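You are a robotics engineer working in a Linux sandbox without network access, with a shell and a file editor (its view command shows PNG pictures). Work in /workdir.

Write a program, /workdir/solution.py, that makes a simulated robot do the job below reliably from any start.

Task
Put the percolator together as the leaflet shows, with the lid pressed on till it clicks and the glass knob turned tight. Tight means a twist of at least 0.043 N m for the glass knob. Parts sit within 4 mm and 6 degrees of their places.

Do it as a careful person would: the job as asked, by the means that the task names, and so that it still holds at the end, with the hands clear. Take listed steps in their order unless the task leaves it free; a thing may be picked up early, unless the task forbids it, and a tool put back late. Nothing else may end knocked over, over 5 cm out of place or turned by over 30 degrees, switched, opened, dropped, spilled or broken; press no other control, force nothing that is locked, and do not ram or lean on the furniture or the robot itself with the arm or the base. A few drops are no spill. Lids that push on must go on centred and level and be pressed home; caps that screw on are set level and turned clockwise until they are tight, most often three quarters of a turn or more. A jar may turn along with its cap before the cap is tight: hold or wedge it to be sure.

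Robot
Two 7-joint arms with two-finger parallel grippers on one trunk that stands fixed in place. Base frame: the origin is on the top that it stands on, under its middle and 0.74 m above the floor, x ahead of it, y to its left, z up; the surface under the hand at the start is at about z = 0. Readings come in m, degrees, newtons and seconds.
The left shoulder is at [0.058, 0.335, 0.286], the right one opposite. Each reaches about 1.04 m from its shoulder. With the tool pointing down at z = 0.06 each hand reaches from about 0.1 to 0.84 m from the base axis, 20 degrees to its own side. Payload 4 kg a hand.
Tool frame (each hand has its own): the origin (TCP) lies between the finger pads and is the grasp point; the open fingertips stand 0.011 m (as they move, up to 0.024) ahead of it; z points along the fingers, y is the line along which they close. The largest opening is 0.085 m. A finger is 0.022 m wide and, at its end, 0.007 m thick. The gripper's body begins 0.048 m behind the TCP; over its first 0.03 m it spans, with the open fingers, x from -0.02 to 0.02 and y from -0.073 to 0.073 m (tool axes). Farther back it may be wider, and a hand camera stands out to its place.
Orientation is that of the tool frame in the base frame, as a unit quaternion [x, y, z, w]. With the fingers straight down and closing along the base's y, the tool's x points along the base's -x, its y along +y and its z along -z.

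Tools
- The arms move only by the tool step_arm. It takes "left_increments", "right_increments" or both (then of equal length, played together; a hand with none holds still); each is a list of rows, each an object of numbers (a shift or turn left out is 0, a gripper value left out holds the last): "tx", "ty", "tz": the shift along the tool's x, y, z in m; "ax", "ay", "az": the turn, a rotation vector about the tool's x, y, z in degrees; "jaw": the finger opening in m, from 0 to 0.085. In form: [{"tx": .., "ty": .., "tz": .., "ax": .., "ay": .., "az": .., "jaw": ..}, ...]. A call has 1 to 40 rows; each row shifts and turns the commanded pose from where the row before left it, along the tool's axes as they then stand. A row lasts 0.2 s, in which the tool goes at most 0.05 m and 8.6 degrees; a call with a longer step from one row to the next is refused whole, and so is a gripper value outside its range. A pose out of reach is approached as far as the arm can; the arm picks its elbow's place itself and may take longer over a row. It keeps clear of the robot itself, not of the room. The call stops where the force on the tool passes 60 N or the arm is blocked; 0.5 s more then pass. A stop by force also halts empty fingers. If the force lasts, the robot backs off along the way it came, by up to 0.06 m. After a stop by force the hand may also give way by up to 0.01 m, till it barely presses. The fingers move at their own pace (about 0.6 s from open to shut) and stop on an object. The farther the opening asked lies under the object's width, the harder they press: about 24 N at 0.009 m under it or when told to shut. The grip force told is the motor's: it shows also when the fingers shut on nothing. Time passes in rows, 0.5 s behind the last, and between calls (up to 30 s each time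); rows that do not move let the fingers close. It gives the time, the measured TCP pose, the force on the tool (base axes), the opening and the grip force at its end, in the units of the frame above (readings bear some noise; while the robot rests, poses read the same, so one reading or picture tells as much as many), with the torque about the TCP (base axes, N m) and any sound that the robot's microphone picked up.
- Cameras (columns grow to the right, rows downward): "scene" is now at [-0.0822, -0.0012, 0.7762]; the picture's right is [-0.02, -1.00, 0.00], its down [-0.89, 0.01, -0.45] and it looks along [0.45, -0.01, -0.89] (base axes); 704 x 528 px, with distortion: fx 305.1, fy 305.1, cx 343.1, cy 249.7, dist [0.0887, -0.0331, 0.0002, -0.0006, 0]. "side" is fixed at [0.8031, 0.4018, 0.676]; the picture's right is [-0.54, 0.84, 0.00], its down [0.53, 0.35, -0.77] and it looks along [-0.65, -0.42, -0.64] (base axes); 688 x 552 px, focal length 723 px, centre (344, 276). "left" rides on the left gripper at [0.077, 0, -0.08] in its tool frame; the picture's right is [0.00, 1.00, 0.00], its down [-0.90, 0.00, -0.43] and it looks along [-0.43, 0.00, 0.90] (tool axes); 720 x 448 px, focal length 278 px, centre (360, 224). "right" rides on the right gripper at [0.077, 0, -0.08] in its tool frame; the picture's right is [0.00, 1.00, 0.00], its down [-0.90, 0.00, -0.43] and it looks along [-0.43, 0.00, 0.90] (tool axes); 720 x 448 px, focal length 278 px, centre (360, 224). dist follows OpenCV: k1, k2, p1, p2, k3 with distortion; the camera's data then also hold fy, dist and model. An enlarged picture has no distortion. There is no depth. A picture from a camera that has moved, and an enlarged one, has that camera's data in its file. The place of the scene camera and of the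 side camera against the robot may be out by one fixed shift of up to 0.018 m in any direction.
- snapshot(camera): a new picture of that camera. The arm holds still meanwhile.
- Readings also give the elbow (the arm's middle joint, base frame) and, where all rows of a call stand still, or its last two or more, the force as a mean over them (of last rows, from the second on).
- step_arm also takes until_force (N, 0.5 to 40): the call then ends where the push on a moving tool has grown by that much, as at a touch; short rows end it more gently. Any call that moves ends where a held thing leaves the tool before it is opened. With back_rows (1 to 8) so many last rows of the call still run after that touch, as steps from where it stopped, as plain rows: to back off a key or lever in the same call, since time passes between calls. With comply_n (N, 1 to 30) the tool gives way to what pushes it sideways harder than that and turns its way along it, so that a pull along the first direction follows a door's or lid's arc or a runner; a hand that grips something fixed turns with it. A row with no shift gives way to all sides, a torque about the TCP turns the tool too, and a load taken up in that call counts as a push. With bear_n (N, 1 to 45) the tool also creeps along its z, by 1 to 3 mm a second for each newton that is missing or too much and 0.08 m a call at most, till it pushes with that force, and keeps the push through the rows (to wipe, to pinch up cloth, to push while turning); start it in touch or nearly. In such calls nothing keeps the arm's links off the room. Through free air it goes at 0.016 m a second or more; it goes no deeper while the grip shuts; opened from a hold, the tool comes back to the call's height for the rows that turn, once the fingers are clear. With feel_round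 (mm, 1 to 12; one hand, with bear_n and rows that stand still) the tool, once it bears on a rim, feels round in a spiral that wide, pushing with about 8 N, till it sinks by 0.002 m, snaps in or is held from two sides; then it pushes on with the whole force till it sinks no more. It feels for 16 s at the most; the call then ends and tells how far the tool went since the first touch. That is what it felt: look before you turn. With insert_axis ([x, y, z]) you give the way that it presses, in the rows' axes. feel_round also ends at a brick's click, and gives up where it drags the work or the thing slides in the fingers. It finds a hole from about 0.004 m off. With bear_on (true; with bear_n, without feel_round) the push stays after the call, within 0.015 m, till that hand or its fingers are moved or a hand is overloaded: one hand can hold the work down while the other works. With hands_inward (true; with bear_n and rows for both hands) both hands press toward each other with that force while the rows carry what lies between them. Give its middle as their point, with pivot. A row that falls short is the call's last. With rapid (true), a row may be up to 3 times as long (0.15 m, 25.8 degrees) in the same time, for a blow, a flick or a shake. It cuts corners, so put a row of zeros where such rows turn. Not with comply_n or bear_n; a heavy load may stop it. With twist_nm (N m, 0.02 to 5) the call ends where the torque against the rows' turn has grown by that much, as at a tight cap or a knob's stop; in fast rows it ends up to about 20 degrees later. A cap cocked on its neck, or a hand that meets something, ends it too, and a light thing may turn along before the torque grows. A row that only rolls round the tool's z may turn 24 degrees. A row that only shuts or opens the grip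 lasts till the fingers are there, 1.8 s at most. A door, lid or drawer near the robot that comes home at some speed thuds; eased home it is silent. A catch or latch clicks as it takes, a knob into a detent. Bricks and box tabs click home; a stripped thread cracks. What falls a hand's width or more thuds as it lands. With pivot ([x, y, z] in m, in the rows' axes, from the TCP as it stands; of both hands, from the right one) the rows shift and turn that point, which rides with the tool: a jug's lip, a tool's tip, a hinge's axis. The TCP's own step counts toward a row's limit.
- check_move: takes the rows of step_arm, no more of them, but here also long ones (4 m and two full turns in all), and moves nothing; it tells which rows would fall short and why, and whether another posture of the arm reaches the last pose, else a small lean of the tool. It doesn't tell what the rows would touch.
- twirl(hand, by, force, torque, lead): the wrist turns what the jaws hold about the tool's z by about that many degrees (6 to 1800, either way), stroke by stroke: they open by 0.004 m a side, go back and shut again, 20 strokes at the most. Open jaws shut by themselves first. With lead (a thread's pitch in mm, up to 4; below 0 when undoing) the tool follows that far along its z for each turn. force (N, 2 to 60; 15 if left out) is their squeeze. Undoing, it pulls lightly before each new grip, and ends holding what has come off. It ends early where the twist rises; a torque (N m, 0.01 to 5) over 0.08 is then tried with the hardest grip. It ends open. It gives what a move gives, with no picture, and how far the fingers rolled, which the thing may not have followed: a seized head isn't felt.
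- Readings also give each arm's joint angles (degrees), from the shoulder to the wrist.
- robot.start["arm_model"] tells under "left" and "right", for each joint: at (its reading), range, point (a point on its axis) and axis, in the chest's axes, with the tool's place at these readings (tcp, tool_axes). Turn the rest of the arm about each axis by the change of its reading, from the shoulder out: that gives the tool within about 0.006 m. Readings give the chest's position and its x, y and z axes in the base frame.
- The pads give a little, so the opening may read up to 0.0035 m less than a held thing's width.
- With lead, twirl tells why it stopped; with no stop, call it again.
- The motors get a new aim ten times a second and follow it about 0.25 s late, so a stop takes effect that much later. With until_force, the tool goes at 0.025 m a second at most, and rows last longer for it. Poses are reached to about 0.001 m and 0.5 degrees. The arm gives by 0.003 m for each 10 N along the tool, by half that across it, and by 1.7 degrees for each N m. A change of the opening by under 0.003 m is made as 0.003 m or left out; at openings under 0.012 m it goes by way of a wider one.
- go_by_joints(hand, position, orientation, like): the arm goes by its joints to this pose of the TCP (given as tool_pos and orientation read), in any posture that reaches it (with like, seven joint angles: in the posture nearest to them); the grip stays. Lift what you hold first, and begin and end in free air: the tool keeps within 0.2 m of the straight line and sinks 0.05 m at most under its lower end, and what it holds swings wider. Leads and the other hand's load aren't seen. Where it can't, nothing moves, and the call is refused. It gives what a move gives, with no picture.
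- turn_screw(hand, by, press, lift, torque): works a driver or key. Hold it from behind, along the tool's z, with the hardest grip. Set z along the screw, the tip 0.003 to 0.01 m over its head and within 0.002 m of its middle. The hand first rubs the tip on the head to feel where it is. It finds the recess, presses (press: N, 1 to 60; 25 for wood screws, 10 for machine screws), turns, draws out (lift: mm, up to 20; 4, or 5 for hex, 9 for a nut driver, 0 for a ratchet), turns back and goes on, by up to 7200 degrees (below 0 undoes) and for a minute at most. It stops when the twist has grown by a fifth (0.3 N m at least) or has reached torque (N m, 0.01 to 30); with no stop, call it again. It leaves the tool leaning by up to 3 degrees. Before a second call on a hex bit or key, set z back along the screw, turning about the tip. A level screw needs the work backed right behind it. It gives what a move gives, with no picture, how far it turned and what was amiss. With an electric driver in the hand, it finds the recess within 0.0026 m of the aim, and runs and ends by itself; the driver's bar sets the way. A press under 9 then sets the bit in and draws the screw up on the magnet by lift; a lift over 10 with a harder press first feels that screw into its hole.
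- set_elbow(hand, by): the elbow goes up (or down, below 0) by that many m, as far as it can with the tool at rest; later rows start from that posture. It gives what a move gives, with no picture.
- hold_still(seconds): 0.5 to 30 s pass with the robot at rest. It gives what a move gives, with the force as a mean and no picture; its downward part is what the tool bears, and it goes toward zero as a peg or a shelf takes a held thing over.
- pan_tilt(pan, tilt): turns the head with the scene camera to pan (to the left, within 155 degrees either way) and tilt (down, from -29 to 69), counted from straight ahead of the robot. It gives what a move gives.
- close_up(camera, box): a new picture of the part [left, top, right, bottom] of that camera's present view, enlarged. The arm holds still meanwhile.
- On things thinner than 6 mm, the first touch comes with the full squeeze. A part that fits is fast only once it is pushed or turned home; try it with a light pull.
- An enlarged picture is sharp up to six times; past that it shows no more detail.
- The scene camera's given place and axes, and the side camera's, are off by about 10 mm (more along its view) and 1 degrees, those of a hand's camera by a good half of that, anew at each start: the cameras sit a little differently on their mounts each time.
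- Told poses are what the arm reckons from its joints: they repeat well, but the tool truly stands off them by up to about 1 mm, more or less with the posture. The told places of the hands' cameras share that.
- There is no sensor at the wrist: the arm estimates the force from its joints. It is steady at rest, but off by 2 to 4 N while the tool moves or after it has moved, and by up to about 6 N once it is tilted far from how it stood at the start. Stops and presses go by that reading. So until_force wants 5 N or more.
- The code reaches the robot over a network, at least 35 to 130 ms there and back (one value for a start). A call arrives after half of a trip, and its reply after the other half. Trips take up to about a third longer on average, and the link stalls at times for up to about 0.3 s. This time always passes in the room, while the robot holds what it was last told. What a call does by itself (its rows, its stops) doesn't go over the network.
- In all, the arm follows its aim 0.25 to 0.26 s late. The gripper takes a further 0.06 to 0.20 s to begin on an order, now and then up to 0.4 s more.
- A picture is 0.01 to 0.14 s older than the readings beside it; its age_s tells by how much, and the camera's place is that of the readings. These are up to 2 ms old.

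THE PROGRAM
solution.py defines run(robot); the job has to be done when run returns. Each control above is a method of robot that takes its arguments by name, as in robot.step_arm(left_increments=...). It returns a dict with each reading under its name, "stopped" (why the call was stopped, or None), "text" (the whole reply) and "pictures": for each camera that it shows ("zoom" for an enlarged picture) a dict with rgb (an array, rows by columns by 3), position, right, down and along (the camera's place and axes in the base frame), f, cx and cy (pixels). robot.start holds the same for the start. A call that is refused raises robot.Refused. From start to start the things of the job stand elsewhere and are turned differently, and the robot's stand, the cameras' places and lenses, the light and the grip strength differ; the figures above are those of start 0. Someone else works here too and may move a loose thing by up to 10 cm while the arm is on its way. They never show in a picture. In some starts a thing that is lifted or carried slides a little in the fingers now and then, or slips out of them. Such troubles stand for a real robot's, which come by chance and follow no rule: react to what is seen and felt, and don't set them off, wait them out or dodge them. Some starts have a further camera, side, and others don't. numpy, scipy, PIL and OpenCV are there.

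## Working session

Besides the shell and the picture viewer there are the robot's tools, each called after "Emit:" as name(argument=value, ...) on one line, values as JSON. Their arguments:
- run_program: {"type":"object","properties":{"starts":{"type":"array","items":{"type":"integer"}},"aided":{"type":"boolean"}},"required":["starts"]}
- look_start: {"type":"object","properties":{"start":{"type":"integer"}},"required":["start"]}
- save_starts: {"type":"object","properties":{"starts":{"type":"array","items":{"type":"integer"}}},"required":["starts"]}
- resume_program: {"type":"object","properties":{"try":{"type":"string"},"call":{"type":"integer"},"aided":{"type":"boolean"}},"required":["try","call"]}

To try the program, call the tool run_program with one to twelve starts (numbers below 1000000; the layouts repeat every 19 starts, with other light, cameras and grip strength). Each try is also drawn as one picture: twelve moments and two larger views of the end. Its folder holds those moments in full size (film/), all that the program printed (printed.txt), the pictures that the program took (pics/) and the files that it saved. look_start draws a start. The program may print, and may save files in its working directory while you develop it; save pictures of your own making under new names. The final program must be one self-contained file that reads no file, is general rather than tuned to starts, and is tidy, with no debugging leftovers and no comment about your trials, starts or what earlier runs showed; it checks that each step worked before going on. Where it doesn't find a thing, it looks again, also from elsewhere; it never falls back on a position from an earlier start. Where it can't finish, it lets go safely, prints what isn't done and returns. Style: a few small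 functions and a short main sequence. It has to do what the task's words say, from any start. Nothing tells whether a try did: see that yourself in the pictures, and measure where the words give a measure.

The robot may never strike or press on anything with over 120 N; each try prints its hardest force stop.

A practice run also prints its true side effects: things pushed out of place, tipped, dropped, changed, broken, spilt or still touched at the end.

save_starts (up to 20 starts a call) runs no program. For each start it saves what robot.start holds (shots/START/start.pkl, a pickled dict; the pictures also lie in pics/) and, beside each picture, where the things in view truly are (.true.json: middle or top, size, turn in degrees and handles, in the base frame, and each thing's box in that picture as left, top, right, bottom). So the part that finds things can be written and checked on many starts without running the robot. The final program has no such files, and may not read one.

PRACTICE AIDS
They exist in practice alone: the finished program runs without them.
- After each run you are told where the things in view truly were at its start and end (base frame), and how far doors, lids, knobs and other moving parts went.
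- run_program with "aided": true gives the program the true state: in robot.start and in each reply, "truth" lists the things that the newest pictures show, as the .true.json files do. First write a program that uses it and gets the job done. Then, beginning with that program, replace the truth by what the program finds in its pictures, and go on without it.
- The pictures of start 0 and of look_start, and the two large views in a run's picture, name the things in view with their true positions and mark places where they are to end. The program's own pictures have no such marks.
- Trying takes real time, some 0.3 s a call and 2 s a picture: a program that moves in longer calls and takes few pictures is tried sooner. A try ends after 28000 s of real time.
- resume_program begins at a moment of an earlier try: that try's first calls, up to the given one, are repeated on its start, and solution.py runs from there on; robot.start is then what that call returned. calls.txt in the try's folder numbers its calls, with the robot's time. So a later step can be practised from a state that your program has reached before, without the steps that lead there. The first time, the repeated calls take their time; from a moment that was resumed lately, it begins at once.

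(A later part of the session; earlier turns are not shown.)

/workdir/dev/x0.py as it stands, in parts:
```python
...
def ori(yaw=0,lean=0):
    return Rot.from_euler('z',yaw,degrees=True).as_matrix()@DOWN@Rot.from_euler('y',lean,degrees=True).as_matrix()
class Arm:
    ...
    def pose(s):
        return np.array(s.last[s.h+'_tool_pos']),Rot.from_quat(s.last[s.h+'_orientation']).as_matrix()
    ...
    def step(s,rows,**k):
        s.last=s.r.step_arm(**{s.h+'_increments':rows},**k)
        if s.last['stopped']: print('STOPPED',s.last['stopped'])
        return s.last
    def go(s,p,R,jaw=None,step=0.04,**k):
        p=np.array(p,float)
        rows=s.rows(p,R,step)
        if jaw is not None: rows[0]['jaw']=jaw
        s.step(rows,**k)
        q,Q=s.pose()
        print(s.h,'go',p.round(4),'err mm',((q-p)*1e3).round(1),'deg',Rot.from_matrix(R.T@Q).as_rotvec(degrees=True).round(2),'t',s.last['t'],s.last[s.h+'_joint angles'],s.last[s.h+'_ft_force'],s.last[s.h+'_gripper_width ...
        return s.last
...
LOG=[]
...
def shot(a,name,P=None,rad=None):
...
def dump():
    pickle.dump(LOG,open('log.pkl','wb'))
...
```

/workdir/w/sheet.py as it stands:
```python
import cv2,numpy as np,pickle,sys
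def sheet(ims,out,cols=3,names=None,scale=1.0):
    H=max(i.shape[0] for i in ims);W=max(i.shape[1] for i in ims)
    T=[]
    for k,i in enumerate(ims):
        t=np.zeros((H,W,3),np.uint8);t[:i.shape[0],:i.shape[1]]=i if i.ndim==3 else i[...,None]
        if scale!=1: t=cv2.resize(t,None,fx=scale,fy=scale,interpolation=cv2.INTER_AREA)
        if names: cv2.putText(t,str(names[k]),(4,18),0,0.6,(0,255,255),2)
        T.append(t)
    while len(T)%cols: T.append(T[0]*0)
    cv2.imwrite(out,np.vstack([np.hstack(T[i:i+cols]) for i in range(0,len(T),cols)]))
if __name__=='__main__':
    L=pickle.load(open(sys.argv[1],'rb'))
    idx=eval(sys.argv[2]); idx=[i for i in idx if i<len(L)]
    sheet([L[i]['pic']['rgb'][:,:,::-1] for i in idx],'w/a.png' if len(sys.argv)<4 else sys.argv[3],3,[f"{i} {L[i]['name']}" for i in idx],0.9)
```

```bash
cd /workdir; cat dev/x0.py > solution.py; cat >> solution.py <<'E'
def run(robot):
    L=Arm(robot,'left');Rr=Arm(robot,'right')
    Rr.go([0.35,-0.38,0.33],ori(-170))
    L.last=Rr.last
    print(L.last['right_elbow'])
    L.go([0.35,0.25,0.30],ori(150)); print(L.last['left_elbow'])
    L.go([0.287,0.0134,0.25],ori(130)); print(L.last['left_elbow'])
    L.go([0.35,0.25,0.30],ori(150)); print(L.last['left_elbow'])
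    L.go([0.287,0.0134,0.25],ori(130)); print(L.last['left_elbow'])
    r=robot.set_elbow(hand='left',by=0.1); L.last=r; print(r['text'])
    for k in range(3):
        L.go([0.287,0.0134,0.22],ori(130))
        for z in (0.21,0.2,0.19,0.18,0.17):
            L.go([0.287,0.0134,z],ori(130),step=0.004 if k else 0.04)
        L.go([0.287,0.0134,0.17],ori(130))
    for d in (0.0003,0.0005,0.0008,0.0012,-0.0003,-0.0005,-0.0008,-0.0012):
        p,R=L.pose()
        L.step([{'tx':d},{},{}]); print(d,(R.T@(L.pose()[0]-p)*1e3).round(1))
    L.go([0.287,0.0134,0.2],ori(130))
    L.go([0.45,0.3,0.2],ori(170),jaw=0.014)
    L.go([0.45,0.3,0.04],ori(170))
    L.go([0.45,0.3,0.0],ori(170),step=0.002,until_force=5); print(L.last['text'])
    L.go([0.45,0.3,0.04],ori(170),jaw=0.034)
    L.go([0.45,0.3,0.0],ori(170),step=0.002,until_force=5)
    L.go([0.45,0.3,0.04],ori(170),jaw=0.0)
    L.go([0.45,0.3,0.0],ori(170),step=0.005,until_force=5)
    L.go([0.45,0.3,0.3],ori(170),jaw=0.015)
    # view the left gripper with the right camera, and the reverse
    r=robot.go_by_joints(hand='left',position=[0.33,0.1,0.3],orientation=list(Rot.from_matrix(ori(180)).as_quat()),like=[30,10,0,100,0,70,0]); L.last=r; print(r['text'])
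    Rr.last=r
    Rr.go([0.33,-0.15,0.36],ori(-90,-60))
    shot(Rr,'gripA')
    L.last=Rr.last
    L.go([0.33,0.1,0.3],ori(90))
    shot(Rr,'gripB')
    L.go([0.33,0.1,0.3],ori(90),jaw=0.045)
    shot(Rr,'gripC')
    L.go([0.33,0.1,0.3],ori(-90),jaw=0.085)
    shot(Rr,'gripD')
    r=robot.snapshot(camera='side'); LOG.append(dict(name='side',pic=r['pictures']['side']))
    dump()
E
```

```text
(no output)
```

Emit:
run_program(starts=[0], aided=true)

```text
start 0: the program ran to its end; ended at 81 s after 54 calls; force stops 0; side effects: none; picture: runs/007_start0/film.png
truly, at the start (base frame, m): percolator pot middle [0.288, -0.004, 0.065], turned -88.0 degrees; pump stem middle [0.361, 0.308, 0.079], turned 107.0 degrees; basket spring middle [0.343, 0.158, 0.017], turned -4.0 degrees; coffee basket middle [0.252, 0.161, 0.033], turned -68.0 degrees; filter disc middle [0.213, 0.329, 0.016], turned -110.0 degrees; spreader plate middle [0.209, -0.249, 0.015], turned -178.0 degrees; percolator lid middle [0.375, -0.327, 0.022], turned -155.0 degrees; glass knob middle [0.178, -0.333, 0.024], turned -97.0 degrees; percolator leaflet middle [0.558, 0.012, 0.133], turned -91.0 degrees; percolator lid board middle [0.256, -0.272, 0.004], turned -97.0 degrees; percolator parts board middle [0.28, 0.262, 0.01], turned -78.0 degrees
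truly, at the end (base frame, m): percolator pot middle [0.288, -0.004, 0.065], turned -88.0 degrees; pump stem middle [0.361, 0.308, 0.079], turned 107.0 degrees; basket spring middle [0.343, 0.158, 0.017], turned -4.0 degrees; coffee basket middle [0.252, 0.161, 0.033], turned -68.0 degrees; filter disc middle [0.213, 0.329, 0.016], turned -110.0 degrees; spreader plate middle [0.209, -0.249, 0.015], turned -178.0 degrees; percolator lid middle [0.375, -0.327, 0.022], turned -155.0 degrees; glass knob middle [0.178, -0.333, 0.024], turned -97.0 degrees; percolator leaflet middle [0.558, 0.012, 0.133], turned -91.0 degrees; percolator parts board middle [0.28, 0.262, 0.01], turned -78.0 degrees; percolator lid board middle [0.256, -0.272, 0.004], turned -97.0 degrees
ed; the commanded pose now lies on the row's line, as far along as the tool got
left go [0.45 0.3  0.04] err mm [ 0.   0.6 -0.1] deg [-0.33  0.14 -0.02] t 58.4 [-5.1, 36.6, -12.7, 116.4, 15.4, 28.5, -8.6] [-1.3, -1.0, -3.2] 0.0341
STOPPED stopped in row 5 (left hand): the force on the tool changed by as much as was asked; the commanded pose now lies on the row's line, as far along as the tool got
left go [0.45 0.3  0.  ] err mm [ 0.4  0.3 32.9] deg [-0.22  0.13 -0.02] t 60.0 [-4.8, 37.5, -12.2, 116.6, 15.7, 27.3, -8.9] [-1.7, -2.4, -0.3] 0.0341
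left go [0.45 0.3  0.04] err mm [-0.2 -0.1  0.1] deg [ 0.23 -0.02  0.1 ] t 61.3 [-4.2, 36.5, -12.1, 116.4, 15.6, 28.6, -9.3] [-3.2, -1.2, 1.3] 0.0
STOPPED stopped in row 6 (left hand): the force on the tool changed by as much as was asked; the commanded pose now lies on the row's line, as far along as the tool got
left go [0.45 0.3  0.  ] err mm [-0.2 -0.2 23.8] deg [ 0.23 -0.02  0.1 ] t 63.0 [-3.4, 38.6, -11.0, 116.8, 16.2, 26.0, -9.8] [-1.2, -1.5, 2.4] 0.0
left go [0.45 0.3  0.3 ] err mm [0.8 1.6 0.2] deg [-0.1   0.12  0.1 ] t 64.9 [-11.0, 13.4, -18.8, 93.4, 4.3, 73.9, 1.5] [-0.1, -1.3, -1.2] 0.0148
t: 68.6
left_tool_pos: [0.3301, 0.0999, 0.3004]
left_orientation: [1.0, -0.002, 0.0, 0.0]
left_ft_force: [-0.2, -0.9, 0.0]
left_moment: [0.02, 0.26, 0.08]
left_gripper_width: 0.0148
left_finger_force: 0.0
left_joint angles: [52.4, 7.2, 13.9, 100.2, -1.8, 72.8, -37.9]
left_elbow: [0.098, 0.2899, 0.703]
right_tool_pos: [0.3502, -0.38, 0.3304]
right_orientation: [0.996, 0.088, -0.001, -0.001]
right_ft_force: [0.4, 0.7, -2.0]
right_moment: [-0.15, 0.04, -0.15]
right_gripper_width: 0.0853
right_finger_force: 0.0
right_joint angles: [-16.8, -1.5, -6.5, 103.7, -0.2, 77.9, 20.4]
right_elbow: [0.047, -0.3321, 0.7059]
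chest position: [0.0001, -0.0, 0.2858]
chest axes: [[1.0, 0.0, 0.0], [0.0, 1.0, 0.0], [0.0, 0.0, 1.0]]
head pan, tilt: [-0.9, 63.2]
right go [ 0.33 -0.15  0.36] err mm [  4.5 -55.   -7.5] deg [10.05 11.97 17.57] t 71.4 [27.3, 28.0, -31.6, 84.2, 30.1, 116.8, 8.7] [0.5, -1.9, -1.4] 0.0853
left go [0.33 0.1  0.3 ] err mm [0.8 0.1 0.5] deg [-0.   -0.16 -0.16] t 74.5 [43.7, 7.4, 4.1, 99.8, -0.5, 72.8, 50.4] [-1.8, -2.7, 1.6] 0.0148
left go [0.33 0.1  0.3 ] err mm [0.  0.1 0.2] deg [-0.   -0.16 -0.16] t 75.9 [43.8, 7.4, 4.1, 99.9, -0.5, 72.8, 50.2] [-1.1, -2.5, 0.5] 0.0447
left go [0.33 0.1  0.3 ] err mm [ 0.  -0.3 -0.2] deg [-0.24 -0.41 -0.16] t 81.1 [58.4, 7.0, 20.9, 100.8, -2.8, 72.3, -126.9] [-1.7, -2.2, 0.0] 0.0848
```

```bash
cd /workdir; grep -v -E "^(right_|chest|head|left_(moment|orient|finger))" runs/007_start0/printed.txt | cut -c1-190; python3 w/sheet.py runs/007_start0/log.pkl "range(6)"
```

```text
right go [ 0.35 -0.38  0.33] err mm [ 0.  -0.4  0.6] deg [0.23 0.02 0.13] t 5.0 [-16.9, -1.5, -6.4, 103.7, -0.3, 77.9, 20.4] [0.4, 0.8, -2.0] 0.0853
[0.047, -0.3321, 0.7059]
left go [0.35 0.25 0.3 ] err mm [-0.1  0.   0.7] deg [-0.03 -0.11  0.02] t 9.5 [-15.0, 1.2, -30.6, 106.8, 0.7, 72.2, 14.3] [0.7, -1.7, -1.3] 0.0853
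[0.064, 0.3381, 0.7071]
left go [0.287  0.0134 0.25  ] err mm [ 0.7  0.4 -0.1] deg [-0.05 -0.1  -0.1 ] t 12.2 [19.6, 20.6, -46.3, 99.5, 16.0, 66.9, -20.6] [-1.0, -1.8, 0.1] 0.0853
[0.1979, 0.2889, 0.6809]
left go [0.35 0.25 0.3 ] err mm [-0.1  1.4  0.6] deg [-0.35  0.45 -0.09] t 14.1 [-16.4, 0.9, -31.0, 107.1, 0.0, 71.8, 15.3] [-0.7, -3.1, -1.0] 0.0853
[0.061, 0.337, 0.707]
left go [0.287  0.0134 0.25  ] err mm [-1.4 -0.8 -2.5] deg [ 0.62 -0.29  0.05] t 16.1 [20.2, 21.0, -46.8, 99.6, 17.0, 67.1, -21.8] [-1.5, -0.9, -0.2] 0.0853
[0.1999, 0.286, 0.6801]
t: 17.3
left_tool_pos: [0.2859, 0.0131, 0.2476]
left_ft_force: [-1.4, -1.1, 0.9]
left_gripper_width: 0.0853
left_joint angles: [26.3, 18.6, -37.3, 99.9, 12.6, 65.8, -17.3]
left_elbow: [0.1799, 0.2778, 0.6861]
left hand out of reach, approached as far as the arm can: row 1
left go [0.287  0.0134 0.22  ] err mm [ 0.3 -0.2  0.7] deg [ 0.12 -0.56  0.05] t 18.1 [26.8, 20.8, -36.5, 102.6, 13.8, 61.7, -18.2] [-3.4, -1.9, 0.8] 0.0853
left go [0.287  0.0134 0.21  ] err mm [-0.4 -0.9 -0.3] deg [-0.3  -0.11  0.05] t 19.6 [27.0, 21.4, -36.2, 104.2, 14.2, 59.1, -18.6] [-1.3, -1.3, 1.7] 0.0853
left go [0.287  0.0134 0.2   ] err mm [ 0.3 -0.3 -0.5] deg [-0.22  0.61  0.05] t 20.5 [27.1, 21.7, -35.9, 105.9, 14.9, 56.5, -19.1] [-2.3, 0.4, 0.8] 0.0853
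left go [0.287  0.0134 0.19  ] err mm [ 0.  -0.4  0. ] deg [0.26 0.01 0.05] t 21.3 [28.3, 22.9, -35.2, 106.3, 16.1, 55.8, -20.5] [-1.6, 0.1, 1.5] 0.0853
left go [0.287  0.0134 0.18  ] err mm [-0.1  0.6  0.2] deg [-0.04 -0.36  0.05] t 22.1 [28.3, 23.8, -34.9, 107.1, 16.3, 54.5, -20.5] [-1.7, -1.0, 0.6] 0.0853
left go [0.287  0.0134 0.17  ] err mm [ 0.4 -0.2  0.5] deg [-0.01  0.51  0.16] t 22.8 [28.8, 24.3, -34.3, 108.5, 17.3, 51.9, -21.4] [-1.9, -2.6, 1.2] 0.0853
left go [0.287  0.0134 0.17  ] err mm [-0.1  0.5 -0.3] deg [ 0.01 -0.26 -0.46] t 23.6 [29.0, 24.8, -34.2, 108.0, 17.1, 52.7, -21.7] [-2.1, -2.2, 0.0] 0.0853
left go [0.287  0.0134 0.22  ] err mm [-0.4 -0.3  0.5] deg [0.   0.   0.31] t 24.6 [27.0, 20.4, -36.1, 103.1, 13.5, 60.9, -17.8] [-1.5, -2.4, -0.8] 0.0853
left go [0.287  0.0134 0.21  ] err mm [ 0.4  0.1 -0.7] deg [-0.1  -0.21  0.31] t 25.7 [27.4, 21.3, -35.7, 104.2, 14.2, 59.2, -18.3] [-2.1, -0.2, 2.6] 0.0853
left go [0.287  0.0134 0.2   ] err mm [ 0.1 -0.4  0. ] deg [-0.1  -0.21 -0.2 ] t 26.9 [27.9, 22.0, -35.2, 105.1, 14.7, 57.7, -19.4] [-0.9, -1.3, 1.7] 0.0853
left go [0.287  0.0134 0.19  ] err mm [0.2 0.1 0.1] deg [ 0.3   0.11 -0.2 ] t 28.1 [28.6, 22.6, -34.7, 106.4, 15.8, 55.6, -20.4] [-2.0, -2.2, 1.4] 0.0853
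left go [0.287  0.0134 0.18  ] err mm [-0.6  0.2 -0.3] deg [-0.06  0.41  0.31] t 29.2 [28.6, 23.3, -34.5, 107.8, 16.3, 53.4, -20.3] [-1.9, -2.3, 0.4] 0.0853
left go [0.287  0.0134 0.17  ] err mm [0.1 0.1 0.8] deg [-0.15 -0.31 -0.2 ] t 30.4 [29.2, 24.6, -33.9, 107.9, 16.8, 52.8, -21.2] [-0.9, -1.1, 1.0] 0.0853
left go [0.287  0.0134 0.17  ] err mm [ 0.2 -0.2 -0.6] deg [ 0.3   0.11 -0.31] t 31.3 [29.6, 24.5, -33.7, 108.3, 17.2, 52.2, -21.8] [-1.8, -1.7, 0.9] 0.0853
left go [0.287  0.0134 0.22  ] err mm [-0.1  0.3  0.2] deg [-0.05 -0.1   0.31] t 32.3 [27.3, 20.3, -35.7, 103.1, 13.3, 60.9, -17.5] [-1.3, -1.5, -1.3] 0.0853
left go [0.287  0.0134 0.21  ] err mm [ 0.   0.1 -0.2] deg [-0.1  -0.21  0.31] t 33.5 [27.7, 21.2, -35.3, 104.2, 13.9, 59.3, -18.1] [-1.5, -2.1, 1.6] 0.0853
left go [0.287  0.0134 0.2   ] err mm [ 0.3  0.3 -0.1] deg [-0.06  0.41 -0.31] t 34.6 [28.0, 21.5, -34.8, 105.7, 14.5, 56.8, -19.1] [-0.1, -1.0, 0.4] 0.0853
left go [0.287  0.0134 0.19  ] err mm [ 0.4 -0.8 -0.1] deg [-0.15 -0.31 -0.31] t 35.8 [28.7, 22.9, -34.3, 106.0, 15.2, 56.0, -19.8] [-1.8, -1.4, 1.8] 0.0853
left go [0.287  0.0134 0.18  ] err mm [-0.8  0.1  0.1] deg [0.26 0.01 0.31] t 37.0 [29.4, 23.4, -33.9, 107.3, 16.3, 54.1, -20.5] [-0.7, -2.5, 0.8] 0.0853
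left go [0.287  0.0134 0.17  ] err mm [0.7 0.5 0.3] deg [-0.01  0.26 -0.2 ] t 38.1 [29.4, 24.1, -33.4, 108.5, 16.7, 51.8, -21.0] [-3.0, -1.7, 2.7] 0.0853
left go [0.287  0.0134 0.17  ] err mm [ 0.4 -0.8 -0.4] deg [-0.05 -0.1   0.05] t 39.0 [29.6, 24.6, -33.4, 108.1, 16.8, 52.3, -20.9] [-1.6, -1.9, 1.1] 0.0853
0.0003 [-0.3 -0.1 -0.4]
0.0005 [0. 0. 0.]
0.0008 [ 1.1 -0.   0.2]
0.0012 [ 0.9  0.1 -0. ]
-0.0003 [-0.   0.  -0.1]
-0.0005 [0. 0. 0.]
-0.0008 [-1.1  0.  -0.1]
-0.0012 [-1.6 -0.1  0. ]
left go [0.287  0.0134 0.2   ] err mm [ 0.  -0.1  0.5] deg [0.   0.   0.05] t 49.1 [28.3, 21.7, -34.6, 105.3, 14.4, 57.4, -18.7] [-1.2, -2.0, -1.8] 0.0853
left go [0.45 0.3  0.2 ] err mm [ 0.4 -0.7 -0.9] deg [-0.13 -0.22  0.1 ] t 52.4 [-8.4, 19.4, -16.5, 105.4, 6.3, 56.3, -0.6] [-2.8, -1.3, 0.6] 0.014
left go [0.45 0.3  0.04] err mm [ 0.   0.4 -0.1] deg [ 0.25  0.21 -0.02] t 54.5 [-4.4, 36.5, -12.2, 116.5, 15.8, 28.4, -9.4] [-1.8, -2.6, -0.8] 0.014
STOPPED stopped in row 10 (left hand): the force on the tool changed by as much as was asked; the commanded pose now lies on the row's line, as far along as the tool got
left go [0.45 0.3  0.  ] err mm [ 0.7  0.9 24.4] deg [ 0.24  0.09 -0.02] t 57.1 [-3.6, 38.6, -11.1, 116.8, 16.4, 26.0, -9.9] [-2.3, -1.9, 2.0] 0.014
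t: 57.1
left_tool_pos: [0.4507, 0.3009, 0.0244]
left_ft_force: [-2.3, -1.9, 2.0]
left_gripper_width: 0.014
left_joint angles: [-3.6, 38.6, -11.1, 116.8, 16.4, 26.0, -9.9]
left_elbow: [0.321, 0.352, 0.615]
left joints allow a turn about the tool's z of: [230.0, -240.0]
stopped in row 10 (left hand): the force on the tool changed by as much as was asked; the commanded pose now lies on the row's line, as far along as the tool got
left go [0.45 0.3  0.04] err mm [ 0.   0.6 -0.1] deg [-0.33  0.14 -0.02] t 58.4 [-5.1, 36.6, -12.7, 116.4, 15.4, 28.5, -8.6] [-1.3, -1.0, -3.2] 0.0341
STOPPED stopped in row 5 (left hand): the force on the tool changed by as much as was asked; the commanded pose now lies on the row's line, as far along as the tool got
left go [0.45 0.3  0.  ] err mm [ 0.4  0.3 32.9] deg [-0.22  0.13 -0.02] t 60.0 [-4.8, 37.5, -12.2, 116.6, 15.7, 27.3, -8.9] [-1.7, -2.4, -0.3] 0.0341
left go [0.45 0.3  0.04] err mm [-0.2 -0.1  0.1] deg [ 0.23 -0.02  0.1 ] t 61.3 [-4.2, 36.5, -12.1, 116.4, 15.6, 28.6, -9.3] [-3.2, -1.2, 1.3] 0.0
STOPPED stopped in row 6 (left hand): the force on the tool changed by as much as was asked; the commanded pose now lies on the row's line, as far along as the tool got
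left go [0.45 0.3  0.  ] err mm [-0.2 -0.2 23.8] deg [ 0.23 -0.02  0.1 ] t 63.0 [-3.4, 38.6, -11.0, 116.8, 16.2, 26.0, -9.8] [-1.2, -1.5, 2.4] 0.0
left go [0.45 0.3  0.3 ] err mm [0.8 1.6 0.2] deg [-0.1   0.12  0.1 ] t 64.9 [-11.0, 13.4, -18.8, 93.4, 4.3, 73.9, 1.5] [-0.1, -1.3, -1.2] 0.0148
t: 68.6
left_tool_pos: [0.3301, 0.0999, 0.3004]
left_ft_force: [-0.2, -0.9, 0.0]
left_gripper_width: 0.0148
left_joint angles: [52.4, 7.2, 13.9, 100.2, -1.8, 72.8, -37.9]
left_elbow: [0.098, 0.2899, 0.703]
right go [ 0.33 -0.15  0.36] err mm [  4.5 -55.   -7.5] deg [10.05 11.97 17.57] t 71.4 [27.3, 28.0, -31.6, 84.2, 30.1, 116.8, 8.7] [0.5, -1.9, -1.4] 0.0853
left go [0.33 0.1  0.3 ] err mm [0.8 0.1 0.5] deg [-0.   -0.16 -0.16] t 74.5 [43.7, 7.4, 4.1, 99.8, -0.5, 72.8, 50.4] [-1.8, -2.7, 1.6] 0.0148
left go [0.33 0.1  0.3 ] err mm [0.  0.1 0.2] deg [-0.   -0.16 -0.16] t 75.9 [43.8, 7.4, 4.1, 99.9, -0.5, 72.8, 50.2] [-1.1, -2.5, 0.5] 0.0447
left go [0.33 0.1  0.3 ] err mm [ 0.  -0.3 -0.2] deg [-0.24 -0.41 -0.16] t 81.1 [58.4, 7.0, 20.9, 100.8, -2.8, 72.3, -126.9] [-1.7, -2.2, 0.0] 0.0848
```

View /workdir/w/a.png

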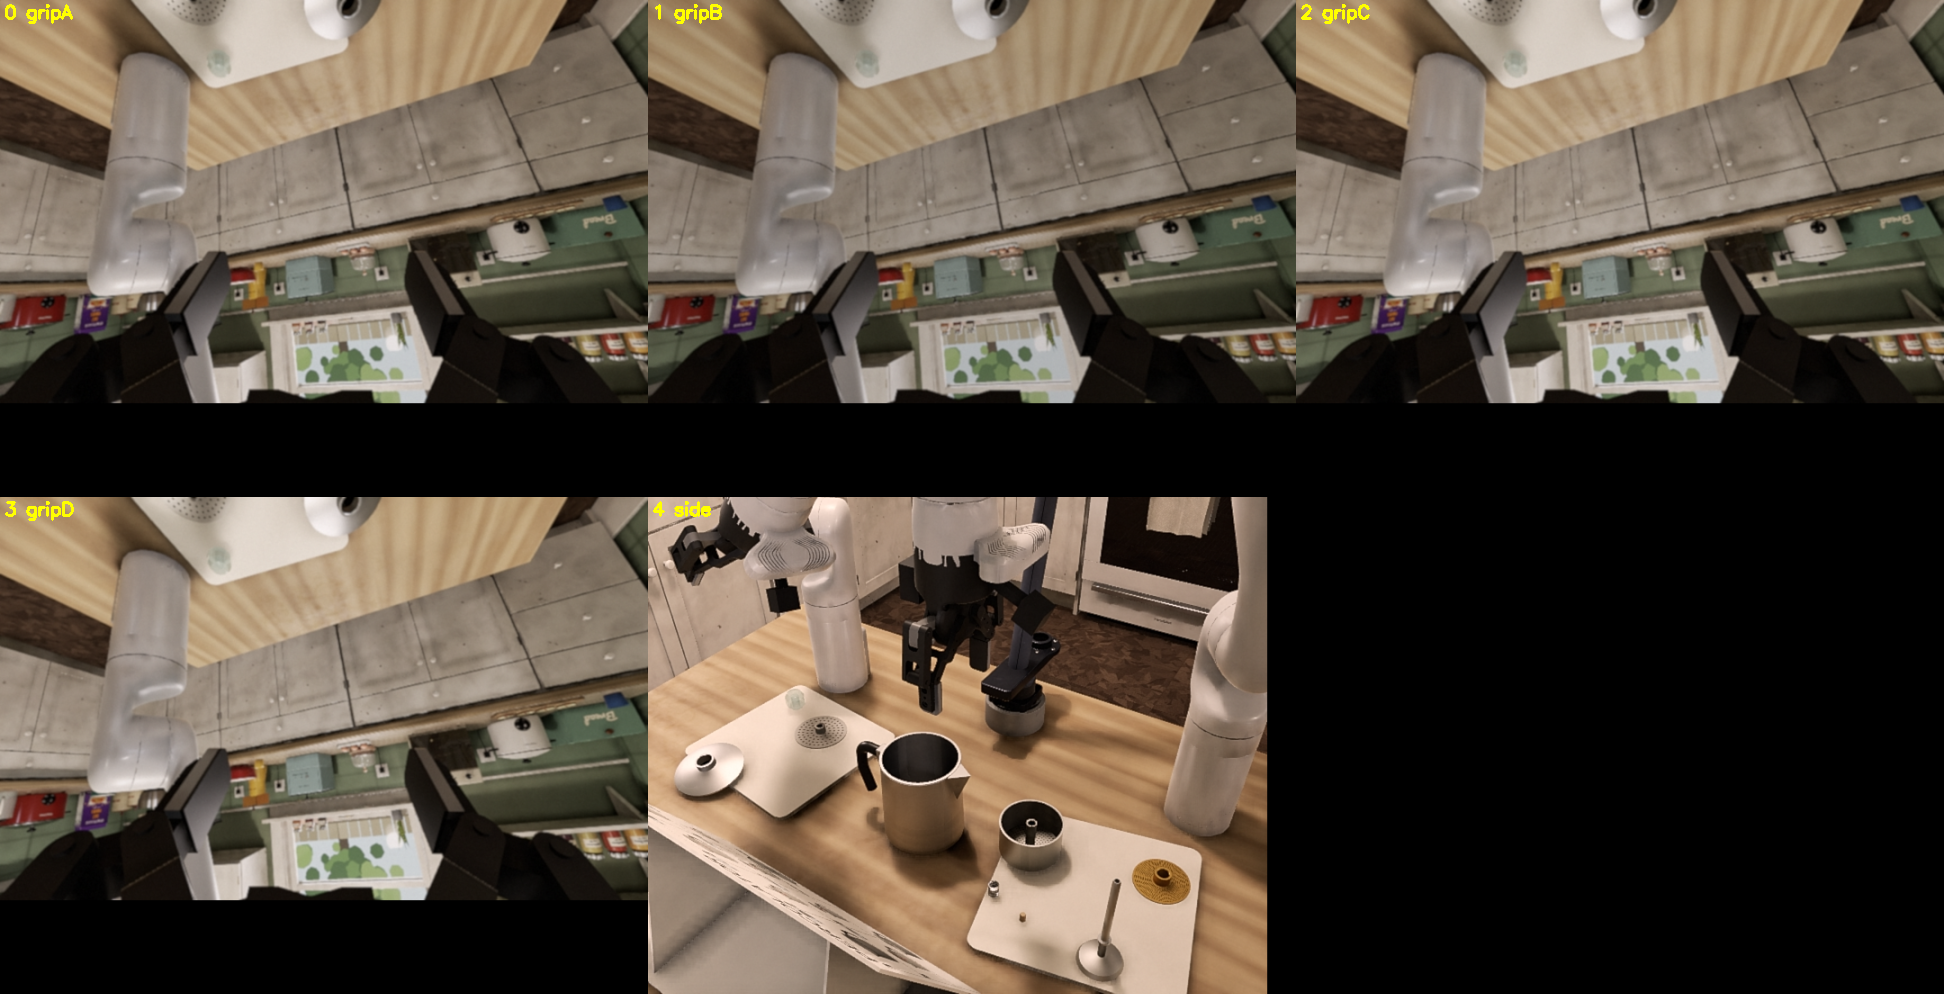

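```bash
cd /workdir; cat > dev/x1.py <<'E'
import numpy as np, cv2, pickle, time
from scipy.spatial.transform import Rotation as Rot
FLIP=np.diag([1.,-1,-1])
def frame(q):
    return Rot.from_euler('z',q[3],degrees=True).as_matrix()@FLIP@Rot.from_euler('YX',q[4:6],degrees=True).as_matrix()
STATE={}
class Arm:
    def __init__(s,robot,h):
        s.r=robot;s.h=h;STATE['last']=robot.start; s.side=1 if h=='left' else -1
        s.q=None; s.sync()
    @property
    def last(s): return STATE['last']
    def pose(s):
        return np.array(s.last[s.h+'_tool_pos']),Rot.from_quat(s.last[s.h+'_orientation']).as_matrix()
    def sync(s):
        p,R=s.pose()
        e=Rot.from_matrix(R@FLIP).as_euler('ZYX',degrees=True)*[1,-1,1]
        ref=np.degrees(np.arctan2(p[1]-s.side*.335,p[0]-.058))-s.side*s.last[s.h+'_joint angles'][6] if s.q is None else s.q[3]
        e[0]+=360*np.round((ref-e[0])/360)
        s.q=np.r_[p,e]
    def rows(s,q1,step=0.04,ang=7):
        q0=s.q
        n=int(max(1,np.ceil(np.linalg.norm(q1[:3]-q0[:3])/step),np.ceil(np.abs(q1[3:]-q0[3:]).sum()/ang)))
        Q=np.linspace(q0,q1,n+1); out=[]
        for a,b in zip(Q,Q[1:]):
            R=frame(a)
            out.append(dict(zip(('tx','ty','tz','ax','ay','az'),map(float,[*(R.T@(b-a)[:3]),*Rot.from_matrix(R.T@frame(b)).as_rotvec(degrees=True)]))))
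        return out
    def step(s,rows,**k):
        STATE['last']=s.r.step_arm(**{s.h+'_increments':rows},**k)
        t=s.last['text'].split('head pan')[1].split('\n')[1:]
        if t: print('   NOTE',t)
        return s.last
    def go(s,q,jaw=None,step=0.04,**k):
        q=np.r_[q,np.zeros(6-len(q))].astype(float)
        rows=s.rows(q,step)
        if jaw is not None: rows[0]['jaw']=jaw
        for i in range(0,len(rows),40):
            s.step(rows[i:i+40],**k)
            if s.last['stopped']: break
        p,Q=s.pose(); s.q=q
        print(s.h,'go',q.round(4).tolist(),'err',((p-q[:3])*1e3).round(1),Rot.from_matrix(frame(q).T@Q).as_rotvec(degrees=True).round(1),'t',s.last['t'],s.last[s.h+'_joint angles'],s.last[s.h+'_ft_force'],s.last[s.h+'_gripper_width'],s.last[s.h+'_finger_force'])
        if s.last['stopped'] or np.linalg.norm(p-q[:3])>0.005: s.sync()
        return s.last
    def jaw(s,w):
        s.step([{'jaw':w}]); print(s.h,'jaw',w,s.last[s.h+'_gripper_width'],s.last[s.h+'_finger_force'],s.last[s.h+'_ft_force'])
    def up(s,z,**k):
        return s.go(np.r_[s.q[:2],z,s.q[3:]],**k)
def proj(pic,P):
    d=np.asarray(P)-pic['position']
    z=d@pic['along']
    return np.stack([pic['cx']+pic['f']*(d@pic['right'])/z,pic['cy']+pic['f']*(d@pic['down'])/z],-1)
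LOG=[]
def handcam(a):
    p,R=a.pose()
    return dict(position=p+R@[.077,0,-.08],right=R@[0,1,0],down=R@[-.9026,0,-.4305],along=R@[-.4305,0,.9026],f=278,cx=360,cy=224)
def shot(a,name,P=None,rad=None):
    if P is None:
        r=a.r.snapshot(camera=a.h); pic=r['pictures'][a.h]
    else:
        c=handcam(a);u,v=proj(c,P);w=rad*278/((np.array(P)-c['position'])@c['along'])
        w=min(max(w,37),223);W=w*720/448
        u=np.clip(u,W,720-W);v=np.clip(v,w,448-w)
        r=a.r.close_up(camera=a.h,box=[int(u-W),int(v-w),int(u+W),int(v+w)]); pic=r['pictures']['zoom']
    LOG.append(dict(name=name,hand=a.h,pic=pic,read={k:v for k,v in a.last.items() if k!='pictures'},truth=r.get('truth')))
    return pic
def dump():
    pickle.dump(LOG,open('log.pkl','wb'))
def truth(r):
    return {t['name']:t for t in r['truth']}
def potaxis(T):
    t=T['percolator pot'];a=np.radians(t['yaw'])
    return np.array([t['centre'][0]-0.0175*np.cos(a),t['centre'][1]-0.0175*np.sin(a),0.129])
def calviews(a,pot):
    hd=np.degrees(np.arctan2(pot[1]-a.side*.335,pot[0]-.058))
    for yaw,d,z,lean in ((-100,0,0.22,0),(0,0.0,0.26,0),(100,0,0.22,0),(0,0.07,0.2,0),(0,0.0,0.18,25)):
        y=hd+yaw*a.side
        a.go([pot[0]-d*np.cos(np.radians(y)),pot[1]-d*np.sin(np.radians(y)),z,y,lean])
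        shot(a,'pot',pot,0.07)
E
cat dev/x1.py > solution.py; cat >> solution.py <<'E'
def run(robot):
  try:
    T=truth(robot.start); pot=potaxis(T)
    L=Arm(robot,'left');R=Arm(robot,'right')
    L.go([0.33,0.42,0.33,0]); R.go([0.33,-0.2,0.33,0])
    calviews(R,pot); R.go([0.33,-0.42,0.33,0])
    calviews(L,pot); L.up(0.3)
    R.go([0.36,-0.25,0.3,90,45]); R.go([0.36,-0.1,0.24,90,90])
    eye=handcam(R)['position']
    for name,w,tip,rad,yaw in (('pump stem',0.03,0.115,0.08,0),('basket spring',0.035,0.007,0.022,0),('coffee basket',0.03,0.025,0.06,0),('filter disc',0.04,0.004,0.05,-30),('spreader plate',0.04,0.004,0.055,-60)):
        t=T[name];x,y,_=t['centre'];z0,z1=t['foot_top_z']
        if name=='spreader plate':
            R.go([0.36,-0.25,0.3,90,45]);R.go([0.33,-0.48,0.33,0])
        L.go([x,y,0.22,yaw],jaw=w)
        L.up(z0+tip+0.024+0.04); shot(L,name+' before',t['centre'],rad)
        L.up(z0+tip+0.024,step=0.02); L.jaw(0)
        L.up(0.33)
        off=tip+0.024-(z1-z0)/2
        if name=='spreader plate':
            L.go([0.36,0.2,0.33,0])
            R.go([0.36,-0.25,0.3,90,45]); R.go([0.36,-0.1,0.24,90,90])
        for yw,lean in ((0,0),(-90,0),(-90,40)):
            q=np.array([0,0,0,yw,lean,0.]); c=np.array([0.36,0.0,eye[2]])
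            q[:3]=c-frame(q)[:,2]*off
            L.go(q)
            shot(R,name,c,rad)
            if yw==0: shot(L,name+' held',c,rad)
        L.go([0.36,0.1,0.33,yaw])
        if name=='spreader plate':
            R.go([0.36,-0.25,0.3,90,45]);R.go([0.33,-0.48,0.33,0])
        L.go([x,y,0.33,yaw]); L.up(z0+tip+0.024+0.02); L.up(z0+tip+0.0245,step=0.01); L.jaw(w); L.up(0.22)
    L.go([0.33,0.2,0.3,0]); L.go([0.36,0.25,0.3,-90,45]); L.go([0.36,0.1,0.24,-90,90])
    for name,w,tip,rad,yaw,ln in (('percolator lid',0.05,0.019,0.065,0,0),('glass knob',0.06,0.012,0.03,0,-20)):
        t=T[name];x,y,_=t['centre'];z0,z1=t['foot_top_z']
        g=np.array([x,y,z0+tip,yaw,ln,0]); g[:3]-=frame(g)[:,2]*0.024
        R.go(np.r_[g[:2],0.2,g[3:]],jaw=w)
        R.up(g[2]+0.04); shot(R,name+' before',t['centre'],rad)
        R.up(g[2],step=0.02); R.jaw(0); R.up(0.3)
        off=frame(g).T@(np.array(t['centre'])-g[:3])
        for yw,lean in ((0,0),(90,0),(90,40)):
            q=np.array([0,0,0,yw,lean+ln,0.]); c=np.array([0.36,0.0,eye[2]])
            q[:3]=c-frame(q)@off
            R.go(q)
            shot(L,name,c,rad)
            if yw==0: shot(R,name+' held',c,rad)
        R.go(np.r_[g[:2],0.25,g[3:]]); R.up(g[2]+0.02); R.up(g[2]+0.0005,step=0.01); R.jaw(w); R.up(0.2)
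  finally:
    dump()
E
```

```text
(no output)
```

Emit:
run_program(starts=[4], aided=true)

```text
start 4: the program ran to its end; ended at 283 s after 167 calls; force stops 0; side effects: none; picture: runs/008_start4/film.png
truly, at the start (base frame, m): percolator pot middle [0.296, -0.025, 0.065], turned 118.0 degrees; pump stem middle [0.382, 0.313, 0.079], turned -104.0 degrees; basket spring middle [0.32, 0.29, 0.017], turned -78.0 degrees; coffee basket middle [0.301, 0.189, 0.033], turned -76.0 degrees; filter disc middle [0.413, 0.18, 0.016], turned 7.0 degrees; spreader plate middle [0.248, -0.227, 0.015], turned -88.0 degrees; percolator lid middle [0.388, -0.369, 0.022], turned 59.0 degrees; glass knob middle [0.242, -0.357, 0.024], turned -88.0 degrees; percolator leaflet middle [0.59, -0.053, 0.133], turned -85.0 degrees; percolator lid board middle [0.309, -0.284, 0.004], turned -88.0 degrees; percolator parts board middle [0.31, 0.273, 0.01], turned -86.0 degrees
truly, at the end (base frame, m): 
.0
   NOTE ['hardest press of base, trunk or arm so far: 66 N', 'stops so far: 1']
right go [0.2502, -0.357, 0.0426, 0.0, -20.0, 0.0] err [-0.7  1.1  2.1] [ 0.3 -0.  -0.1] t 260.1 [-38.1, 42.3, -45.4, 133.3, 40.2, 44.2, -40.5] [-1.6, -1.0, 1.6] 0.0605 0.1
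   NOTE ['hardest press of base, trunk or arm so far: 66 N', 'stops so far: 1']
right jaw 0 0.0337 21.3 [-1.9, -1.1, 1.8]
   NOTE ['hardest press of base, trunk or arm so far: 66 N', 'stops so far: 1']
right go [0.2502, -0.357, 0.3, 0.0, -20.0, 0.0] err [-0.5  0.9  2.5] [ 0.1 -0.  -0.1] t 263.8 [-76.8, 8.2, -78.0, 109.1, 7.0, 89.3, -3.7] [0.3, 0.0, -2.2] 0.0333 20.9
   NOTE ['hardest press of base, trunk or arm so far: 66 N', 'stops so far: 1']
right go [0.3682, 0.0, 0.3377, 0.0, -20.0, 0.0] err [-0.5 -1.   5.1] [ 0.2  0.1 -0.2] t 267.1 [13.0, 40.4, -57.5, 60.9, 15.5, 103.1, -63.1] [0.6, 0.7, -0.3] 0.0333 21.2
   NOTE ['hardest press of base, trunk or arm so far: 66 N', 'stops so far: 1']
right go [0.36, 0.0082, 0.3377, 90.0, -20.0, 0.0] err [ 0.4  0.7 -1.6] [ 0.3 -0.1  0.1] t 271.2 [32.5, 41.0, -53.7, 59.3, 36.7, 112.6, 14.6] [-0.6, -0.1, -0.9] 0.0333 20.9
   NOTE ['hardest press of base, trunk or arm so far: 66 N', 'stops so far: 1']
right go [0.36, -0.0056, 0.3386, 90.0, 20.0, 0.0] err [-0.7  0.5 -1. ] [0.1 0.  0.1] t 273.0 [-17.4, 25.8, -78.5, 93.0, 15.6, 64.6, 29.3] [0.2, 1.0, -0.6] 0.0333 21.5
   NOTE ['hardest press of base, trunk or arm so far: 66 N', 'stops so far: 1']
right go [0.2502, -0.357, 0.25, 0.0, -20.0, 0.0] err [-0.2  1.  -1. ] [-0.5 -0.1 -0. ] t 277.6 [-57.5, 10.2, -59.4, 116.3, 8.2, 79.0, -6.1] [0.4, 0.8, 0.2] 0.0326 20.6
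   NOTE ['hardest press of base, trunk or arm so far: 66 N', 'stops so far: 1']
right go [0.2502, -0.357, 0.0626, 0.0, -20.0, 0.0] err [-0.3  1.3 -1.2] [-0.1 -0.1 -0.3] t 279.3 [-35.7, 37.2, -41.8, 132.6, 32.7, 44.6, -32.7] [-2.3, 0.8, 0.6] 0.0326 21.1
   NOTE ['hardest press of base, trunk or arm so far: 66 N', 'stops so far: 1']
right go [0.2502, -0.357, 0.0431, 0.0, -20.0, 0.0] err [-0.5  1.   1.4] [ 0.1 -0.4 -0.2] t 280.3 [-33.6, 39.9, -38.9, 133.1, 35.4, 41.8, -34.7] [-0.3, 0.7, 12.9] 0.0326 20.5
   NOTE ['hardest press of base, trunk or arm so far: 66 N', 'stops so far: 1']
right jaw 0.06 0.0609 0.0 [-0.6, 0.5, 1.9]
   NOTE ['hardest press of base, trunk or arm so far: 66 N', 'stops so far: 1']
right go [0.2502, -0.357, 0.2, 0.0, -20.0, 0.0] err [-0.6  1.2 -1. ] [ 0.1  0.4 -0.2] t 283.2 [-52.7, 16.3, -57.0, 122.5, 12.5, 69.0, -11.9] [0.7, -0.5, 0.1] 0.0609 0.1
```

```bash
cd /workdir; grep -E "NOTE|jaw|Trace|Error" runs/008_start4/printed.txt | cut -c1-190; grep " go " runs/008_start4/printed.txt | sed 's/.*err//; s/ t .*//' | head -60 | paste - - - -; python3 w/sheet.py runs/008_start4/log.pkl "range(10,25)"; python3 w/sheet.py runs/008_start4/log.pkl "[26,27,28,29,31,32,33,34,36,37,38,39,41,42,43,44]" w/b.png
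```

```text
left jaw 0 0.0088 21.8 [-0.4, -0.5, 0.9]
left jaw 0.03 0.0299 0.1 [0.1, -0.5, 2.0]
left jaw 0 0.0143 21.6 [0.6, -1.1, 1.6]
left jaw 0.035 0.0357 0.0 [0.2, -1.2, 0.7]
left jaw 0 0.0136 22.2 [0.0, -1.0, 0.9]
   NOTE ['heard: thud', 'stopped in row 8 (left hand): the held thing left the tool; the commanded pose is now the measured one']
left jaw 0.03 0.0299 0.0 [0.7, 0.4, 1.1]
left jaw 0 0.0211 22.0 [-0.2, -0.6, 1.4]
left jaw 0.04 0.0405 0.1 [1.1, 0.0, 2.8]
left jaw 0 0.0177 21.3 [0.9, 0.4, 2.6]
left jaw 0.04 0.0405 0.1 [0.0, -1.9, 2.1]
   NOTE ['hardest press of base, trunk or arm so far: 66 N', 'stops so far: 1', 'stopped in row 7 (left hand): the arm was blocked (upper arm on something outside); the commanded pose is now
   NOTE ['hardest press of base, trunk or arm so far: 66 N', 'stops so far: 1']
   NOTE ['hardest press of base, trunk or arm so far: 66 N', 'stops so far: 1']
   NOTE ['hardest press of base, trunk or arm so far: 66 N', 'stops so far: 1']
   NOTE ['hardest press of base, trunk or arm so far: 66 N', 'stops so far: 1']
right jaw 0 0.0303 21.7 [-0.5, -0.5, -0.6]
   NOTE ['hardest press of base, trunk or arm so far: 66 N', 'stops so far: 1']
   NOTE ['hardest press of base, trunk or arm so far: 66 N', 'stops so far: 1']
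   NOTE ['hardest press of base, trunk or arm so far: 66 N', 'stops so far: 1']
   NOTE ['hardest press of base, trunk or arm so far: 66 N', 'stops so far: 1']
   NOTE ['hardest press of base, trunk or arm so far: 66 N', 'stops so far: 1']
   NOTE ['hardest press of base, trunk or arm so far: 66 N', 'stops so far: 1']
   NOTE ['hardest press of base, trunk or arm so far: 66 N', 'stops so far: 1']
   NOTE ['hardest press of base, trunk or arm so far: 66 N', 'stops so far: 1']
right jaw 0.05 0.0503 0.0 [-0.1, -1.4, 0.4]
   NOTE ['hardest press of base, trunk or arm so far: 66 N', 'stops so far: 1']
   NOTE ['hardest press of base, trunk or arm so far: 66 N', 'stops so far: 1']
   NOTE ['hardest press of base, trunk or arm so far: 66 N', 'stops so far: 1']
   NOTE ['hardest press of base, trunk or arm so far: 66 N', 'stops so far: 1']
   NOTE ['hardest press of base, trunk or arm so far: 66 N', 'stops so far: 1']
right jaw 0 0.0337 21.3 [-1.9, -1.1, 1.8]
   NOTE ['hardest press of base, trunk or arm so far: 66 N', 'stops so far: 1']
   NOTE ['hardest press of base, trunk or arm so far: 66 N', 'stops so far: 1']
   NOTE ['hardest press of base, trunk or arm so far: 66 N', 'stops so far: 1']
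   NOTE ['hardest press of base, trunk or arm so far: 66 N', 'stops so far: 1']
   NOTE ['hardest press of base, trunk or arm so far: 66 N', 'stops so far: 1']
   NOTE ['hardest press of base, trunk or arm so far: 66 N', 'stops so far: 1']
   NOTE ['hardest press of base, trunk or arm so far: 66 N', 'stops so far: 1']
   NOTE ['hardest press of base, trunk or arm so far: 66 N', 'stops so far: 1']
right jaw 0.06 0.0609 0.0 [-0.6, 0.5, 1.9]
   NOTE ['hardest press of base, trunk or arm so far: 66 N', 'stops so far: 1']
 [ 0.   0.7 -0.7] [-0.2  0.2  0.1]	 [-0.5  0.2  1.5] [ 0.  -0.1  0.1]	 [-0.2 -0.2  0.8] [0.4 0.  0. ]	 [-0.7  0.2  1.4] [ 0.3 -0.   0.1]
 [-0.6 -0.3  0.8] [-0.  -0.1  0.4]	 [-0.4 -1.   1.6] [-0.  -0.3 -0.2]	 [-0.6 -0.   1.2] [-0.1 -0.3  0.1]	 [-1.8 -0.9  2.5] [ 0.  -0.1  0.2]
 [-0.5 -0.7 -1.3] [-0.3  0.3  0.2]	 [ 0.2 -0.7 -0.2] [-0.3  0.2 -0.1]	 [ 0.1 -0.1 -0.9] [-0.  -0.3 -0.2]	 [0.2 0.  0. ] [ 0.  0. -0.]
 [-0.1 -0.1  0.1] [-0.1 -0.2 -0.2]	 [0.6 0.1 0.3] [ 0.  -0.2 -0.1]	 [-0.7 -0.1  2. ] [-0.   0.2 -0.2]	 [-0.5 -0.4  2.1] [ 0.  0. -0.]
 [-0.7  0.3 -0.6] [-0.1 -0.2 -0.1]	 [-0.9 -0.1 -0.7] [-0.1 -0.2  0. ]	 [ 0.1 -0.2 -0.8] [-0.1 -0.2  0. ]	 [-0.7 -0.4 -0.4] [-0.1 -0.1  0. ]
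 [ 0.   0.9 -0.3] [-0.1 -0.2  0. ]	 [ 0.2 -0.  -1. ] [ 0.1  0.1 -0.2]	 [-0.3 -0.  -0.9] [0.1 0.3 0. ]	 [ 0.2 -0.5 -1.6] [-0.2  0.  -0.1]
 [-0.9  0.7 -1.5] [-0.1  0.1 -0.1]	 [ 0.   0.6 -0.5] [ 0.1  0.  -0.1]	 [1.2 0.7 4.2] [ 0.2  0.2 -0.2]	 [-0.2  0.2 -1.5] [-0.3 -0.1 -0.1]
 [ 0.   0.6 -2. ] [-0.1  0.1 -0.1]	 [-0.2 -0.6 -1. ] [-0.3 -0.1 -0.1]	 [-0.8 -0.2 -1.1] [-0.3 -0.2 -0.1]	 [-0.9  0.4 -0.7] [-0.1 -0.1 -0.1]
 [0.1 0.5 0. ] [-0.1 -0.1 -0.1]	 [-0.2 -0.1  0.3] [ 0.2  0.2 -0.3]	 [ 0.  -0.   0.3] [0.2 0.2 0.1]	 [ 0.5 -0.2 -0.1] [-0.2  0.   0. ]
 [-1.6  0.2 -0.7] [-0.2  0.   0. ]	 [-0.5 -0.5 -1. ] [-0.2  0.   0.1]	 [-0.2 -0.6 -1.2] [-0.2  0.   0. ]	 [-0.7 -0.1 -1.1] [-0.1  0.2  0. ]
 [-0.4 -0.4 -0.4] [-0.1  0.1  0.1]	 [-0.4 -0.7 -0.6] [-0.2  0.   0. ]	 [-0.1 -0.8 -0.7] [-0.2  0.   0. ]	 [-0.3  0.   0.2] [-0.2  0.1  0. ]
 [0.4 1.1 0.6] [-0.2  0.1  0. ]	 [0.2 0.5 0. ] [ 0.1  0.4 -0.5]	 [-0.4  0.2 -0.2] [0.3 0.5 0. ]	 [ -0.4 -53.5   4.6] [-12.9  23.2  55.7]
 [-0.6  0.   0.1] [-0.1  0.  -0.1]	 [-0.4 -0.4  0.3] [-0.1 -0.1 -0.1]	 [-0.1  0.   0. ] [-0.1  0.  -0.1]	 [-0.4 -0.2  0. ] [-0.1  0.1  0. ]
 [-0.4 -0.3  0.1] [0.  0.  0.1]	 [-0.2 -0.2 -0.3] [ 0.1 -0.   0. ]	 [-0.2  0.  -0.2] [-0.  -0.1  0. ]	 [-0.4 -0.2  1.1] [ 0.1 -0.1  0. ]
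 [-0.2 -0.4  0.1] [ 0.3  0.  -0.3]	 [-0.1  0.5  0.7] [-0.   0.2  0. ]	 [ 0.  -0.5  0.6] [0.1 0.1 0. ]	 [-0.5  0.1  1. ] [0.1 0.2 0. ]
```

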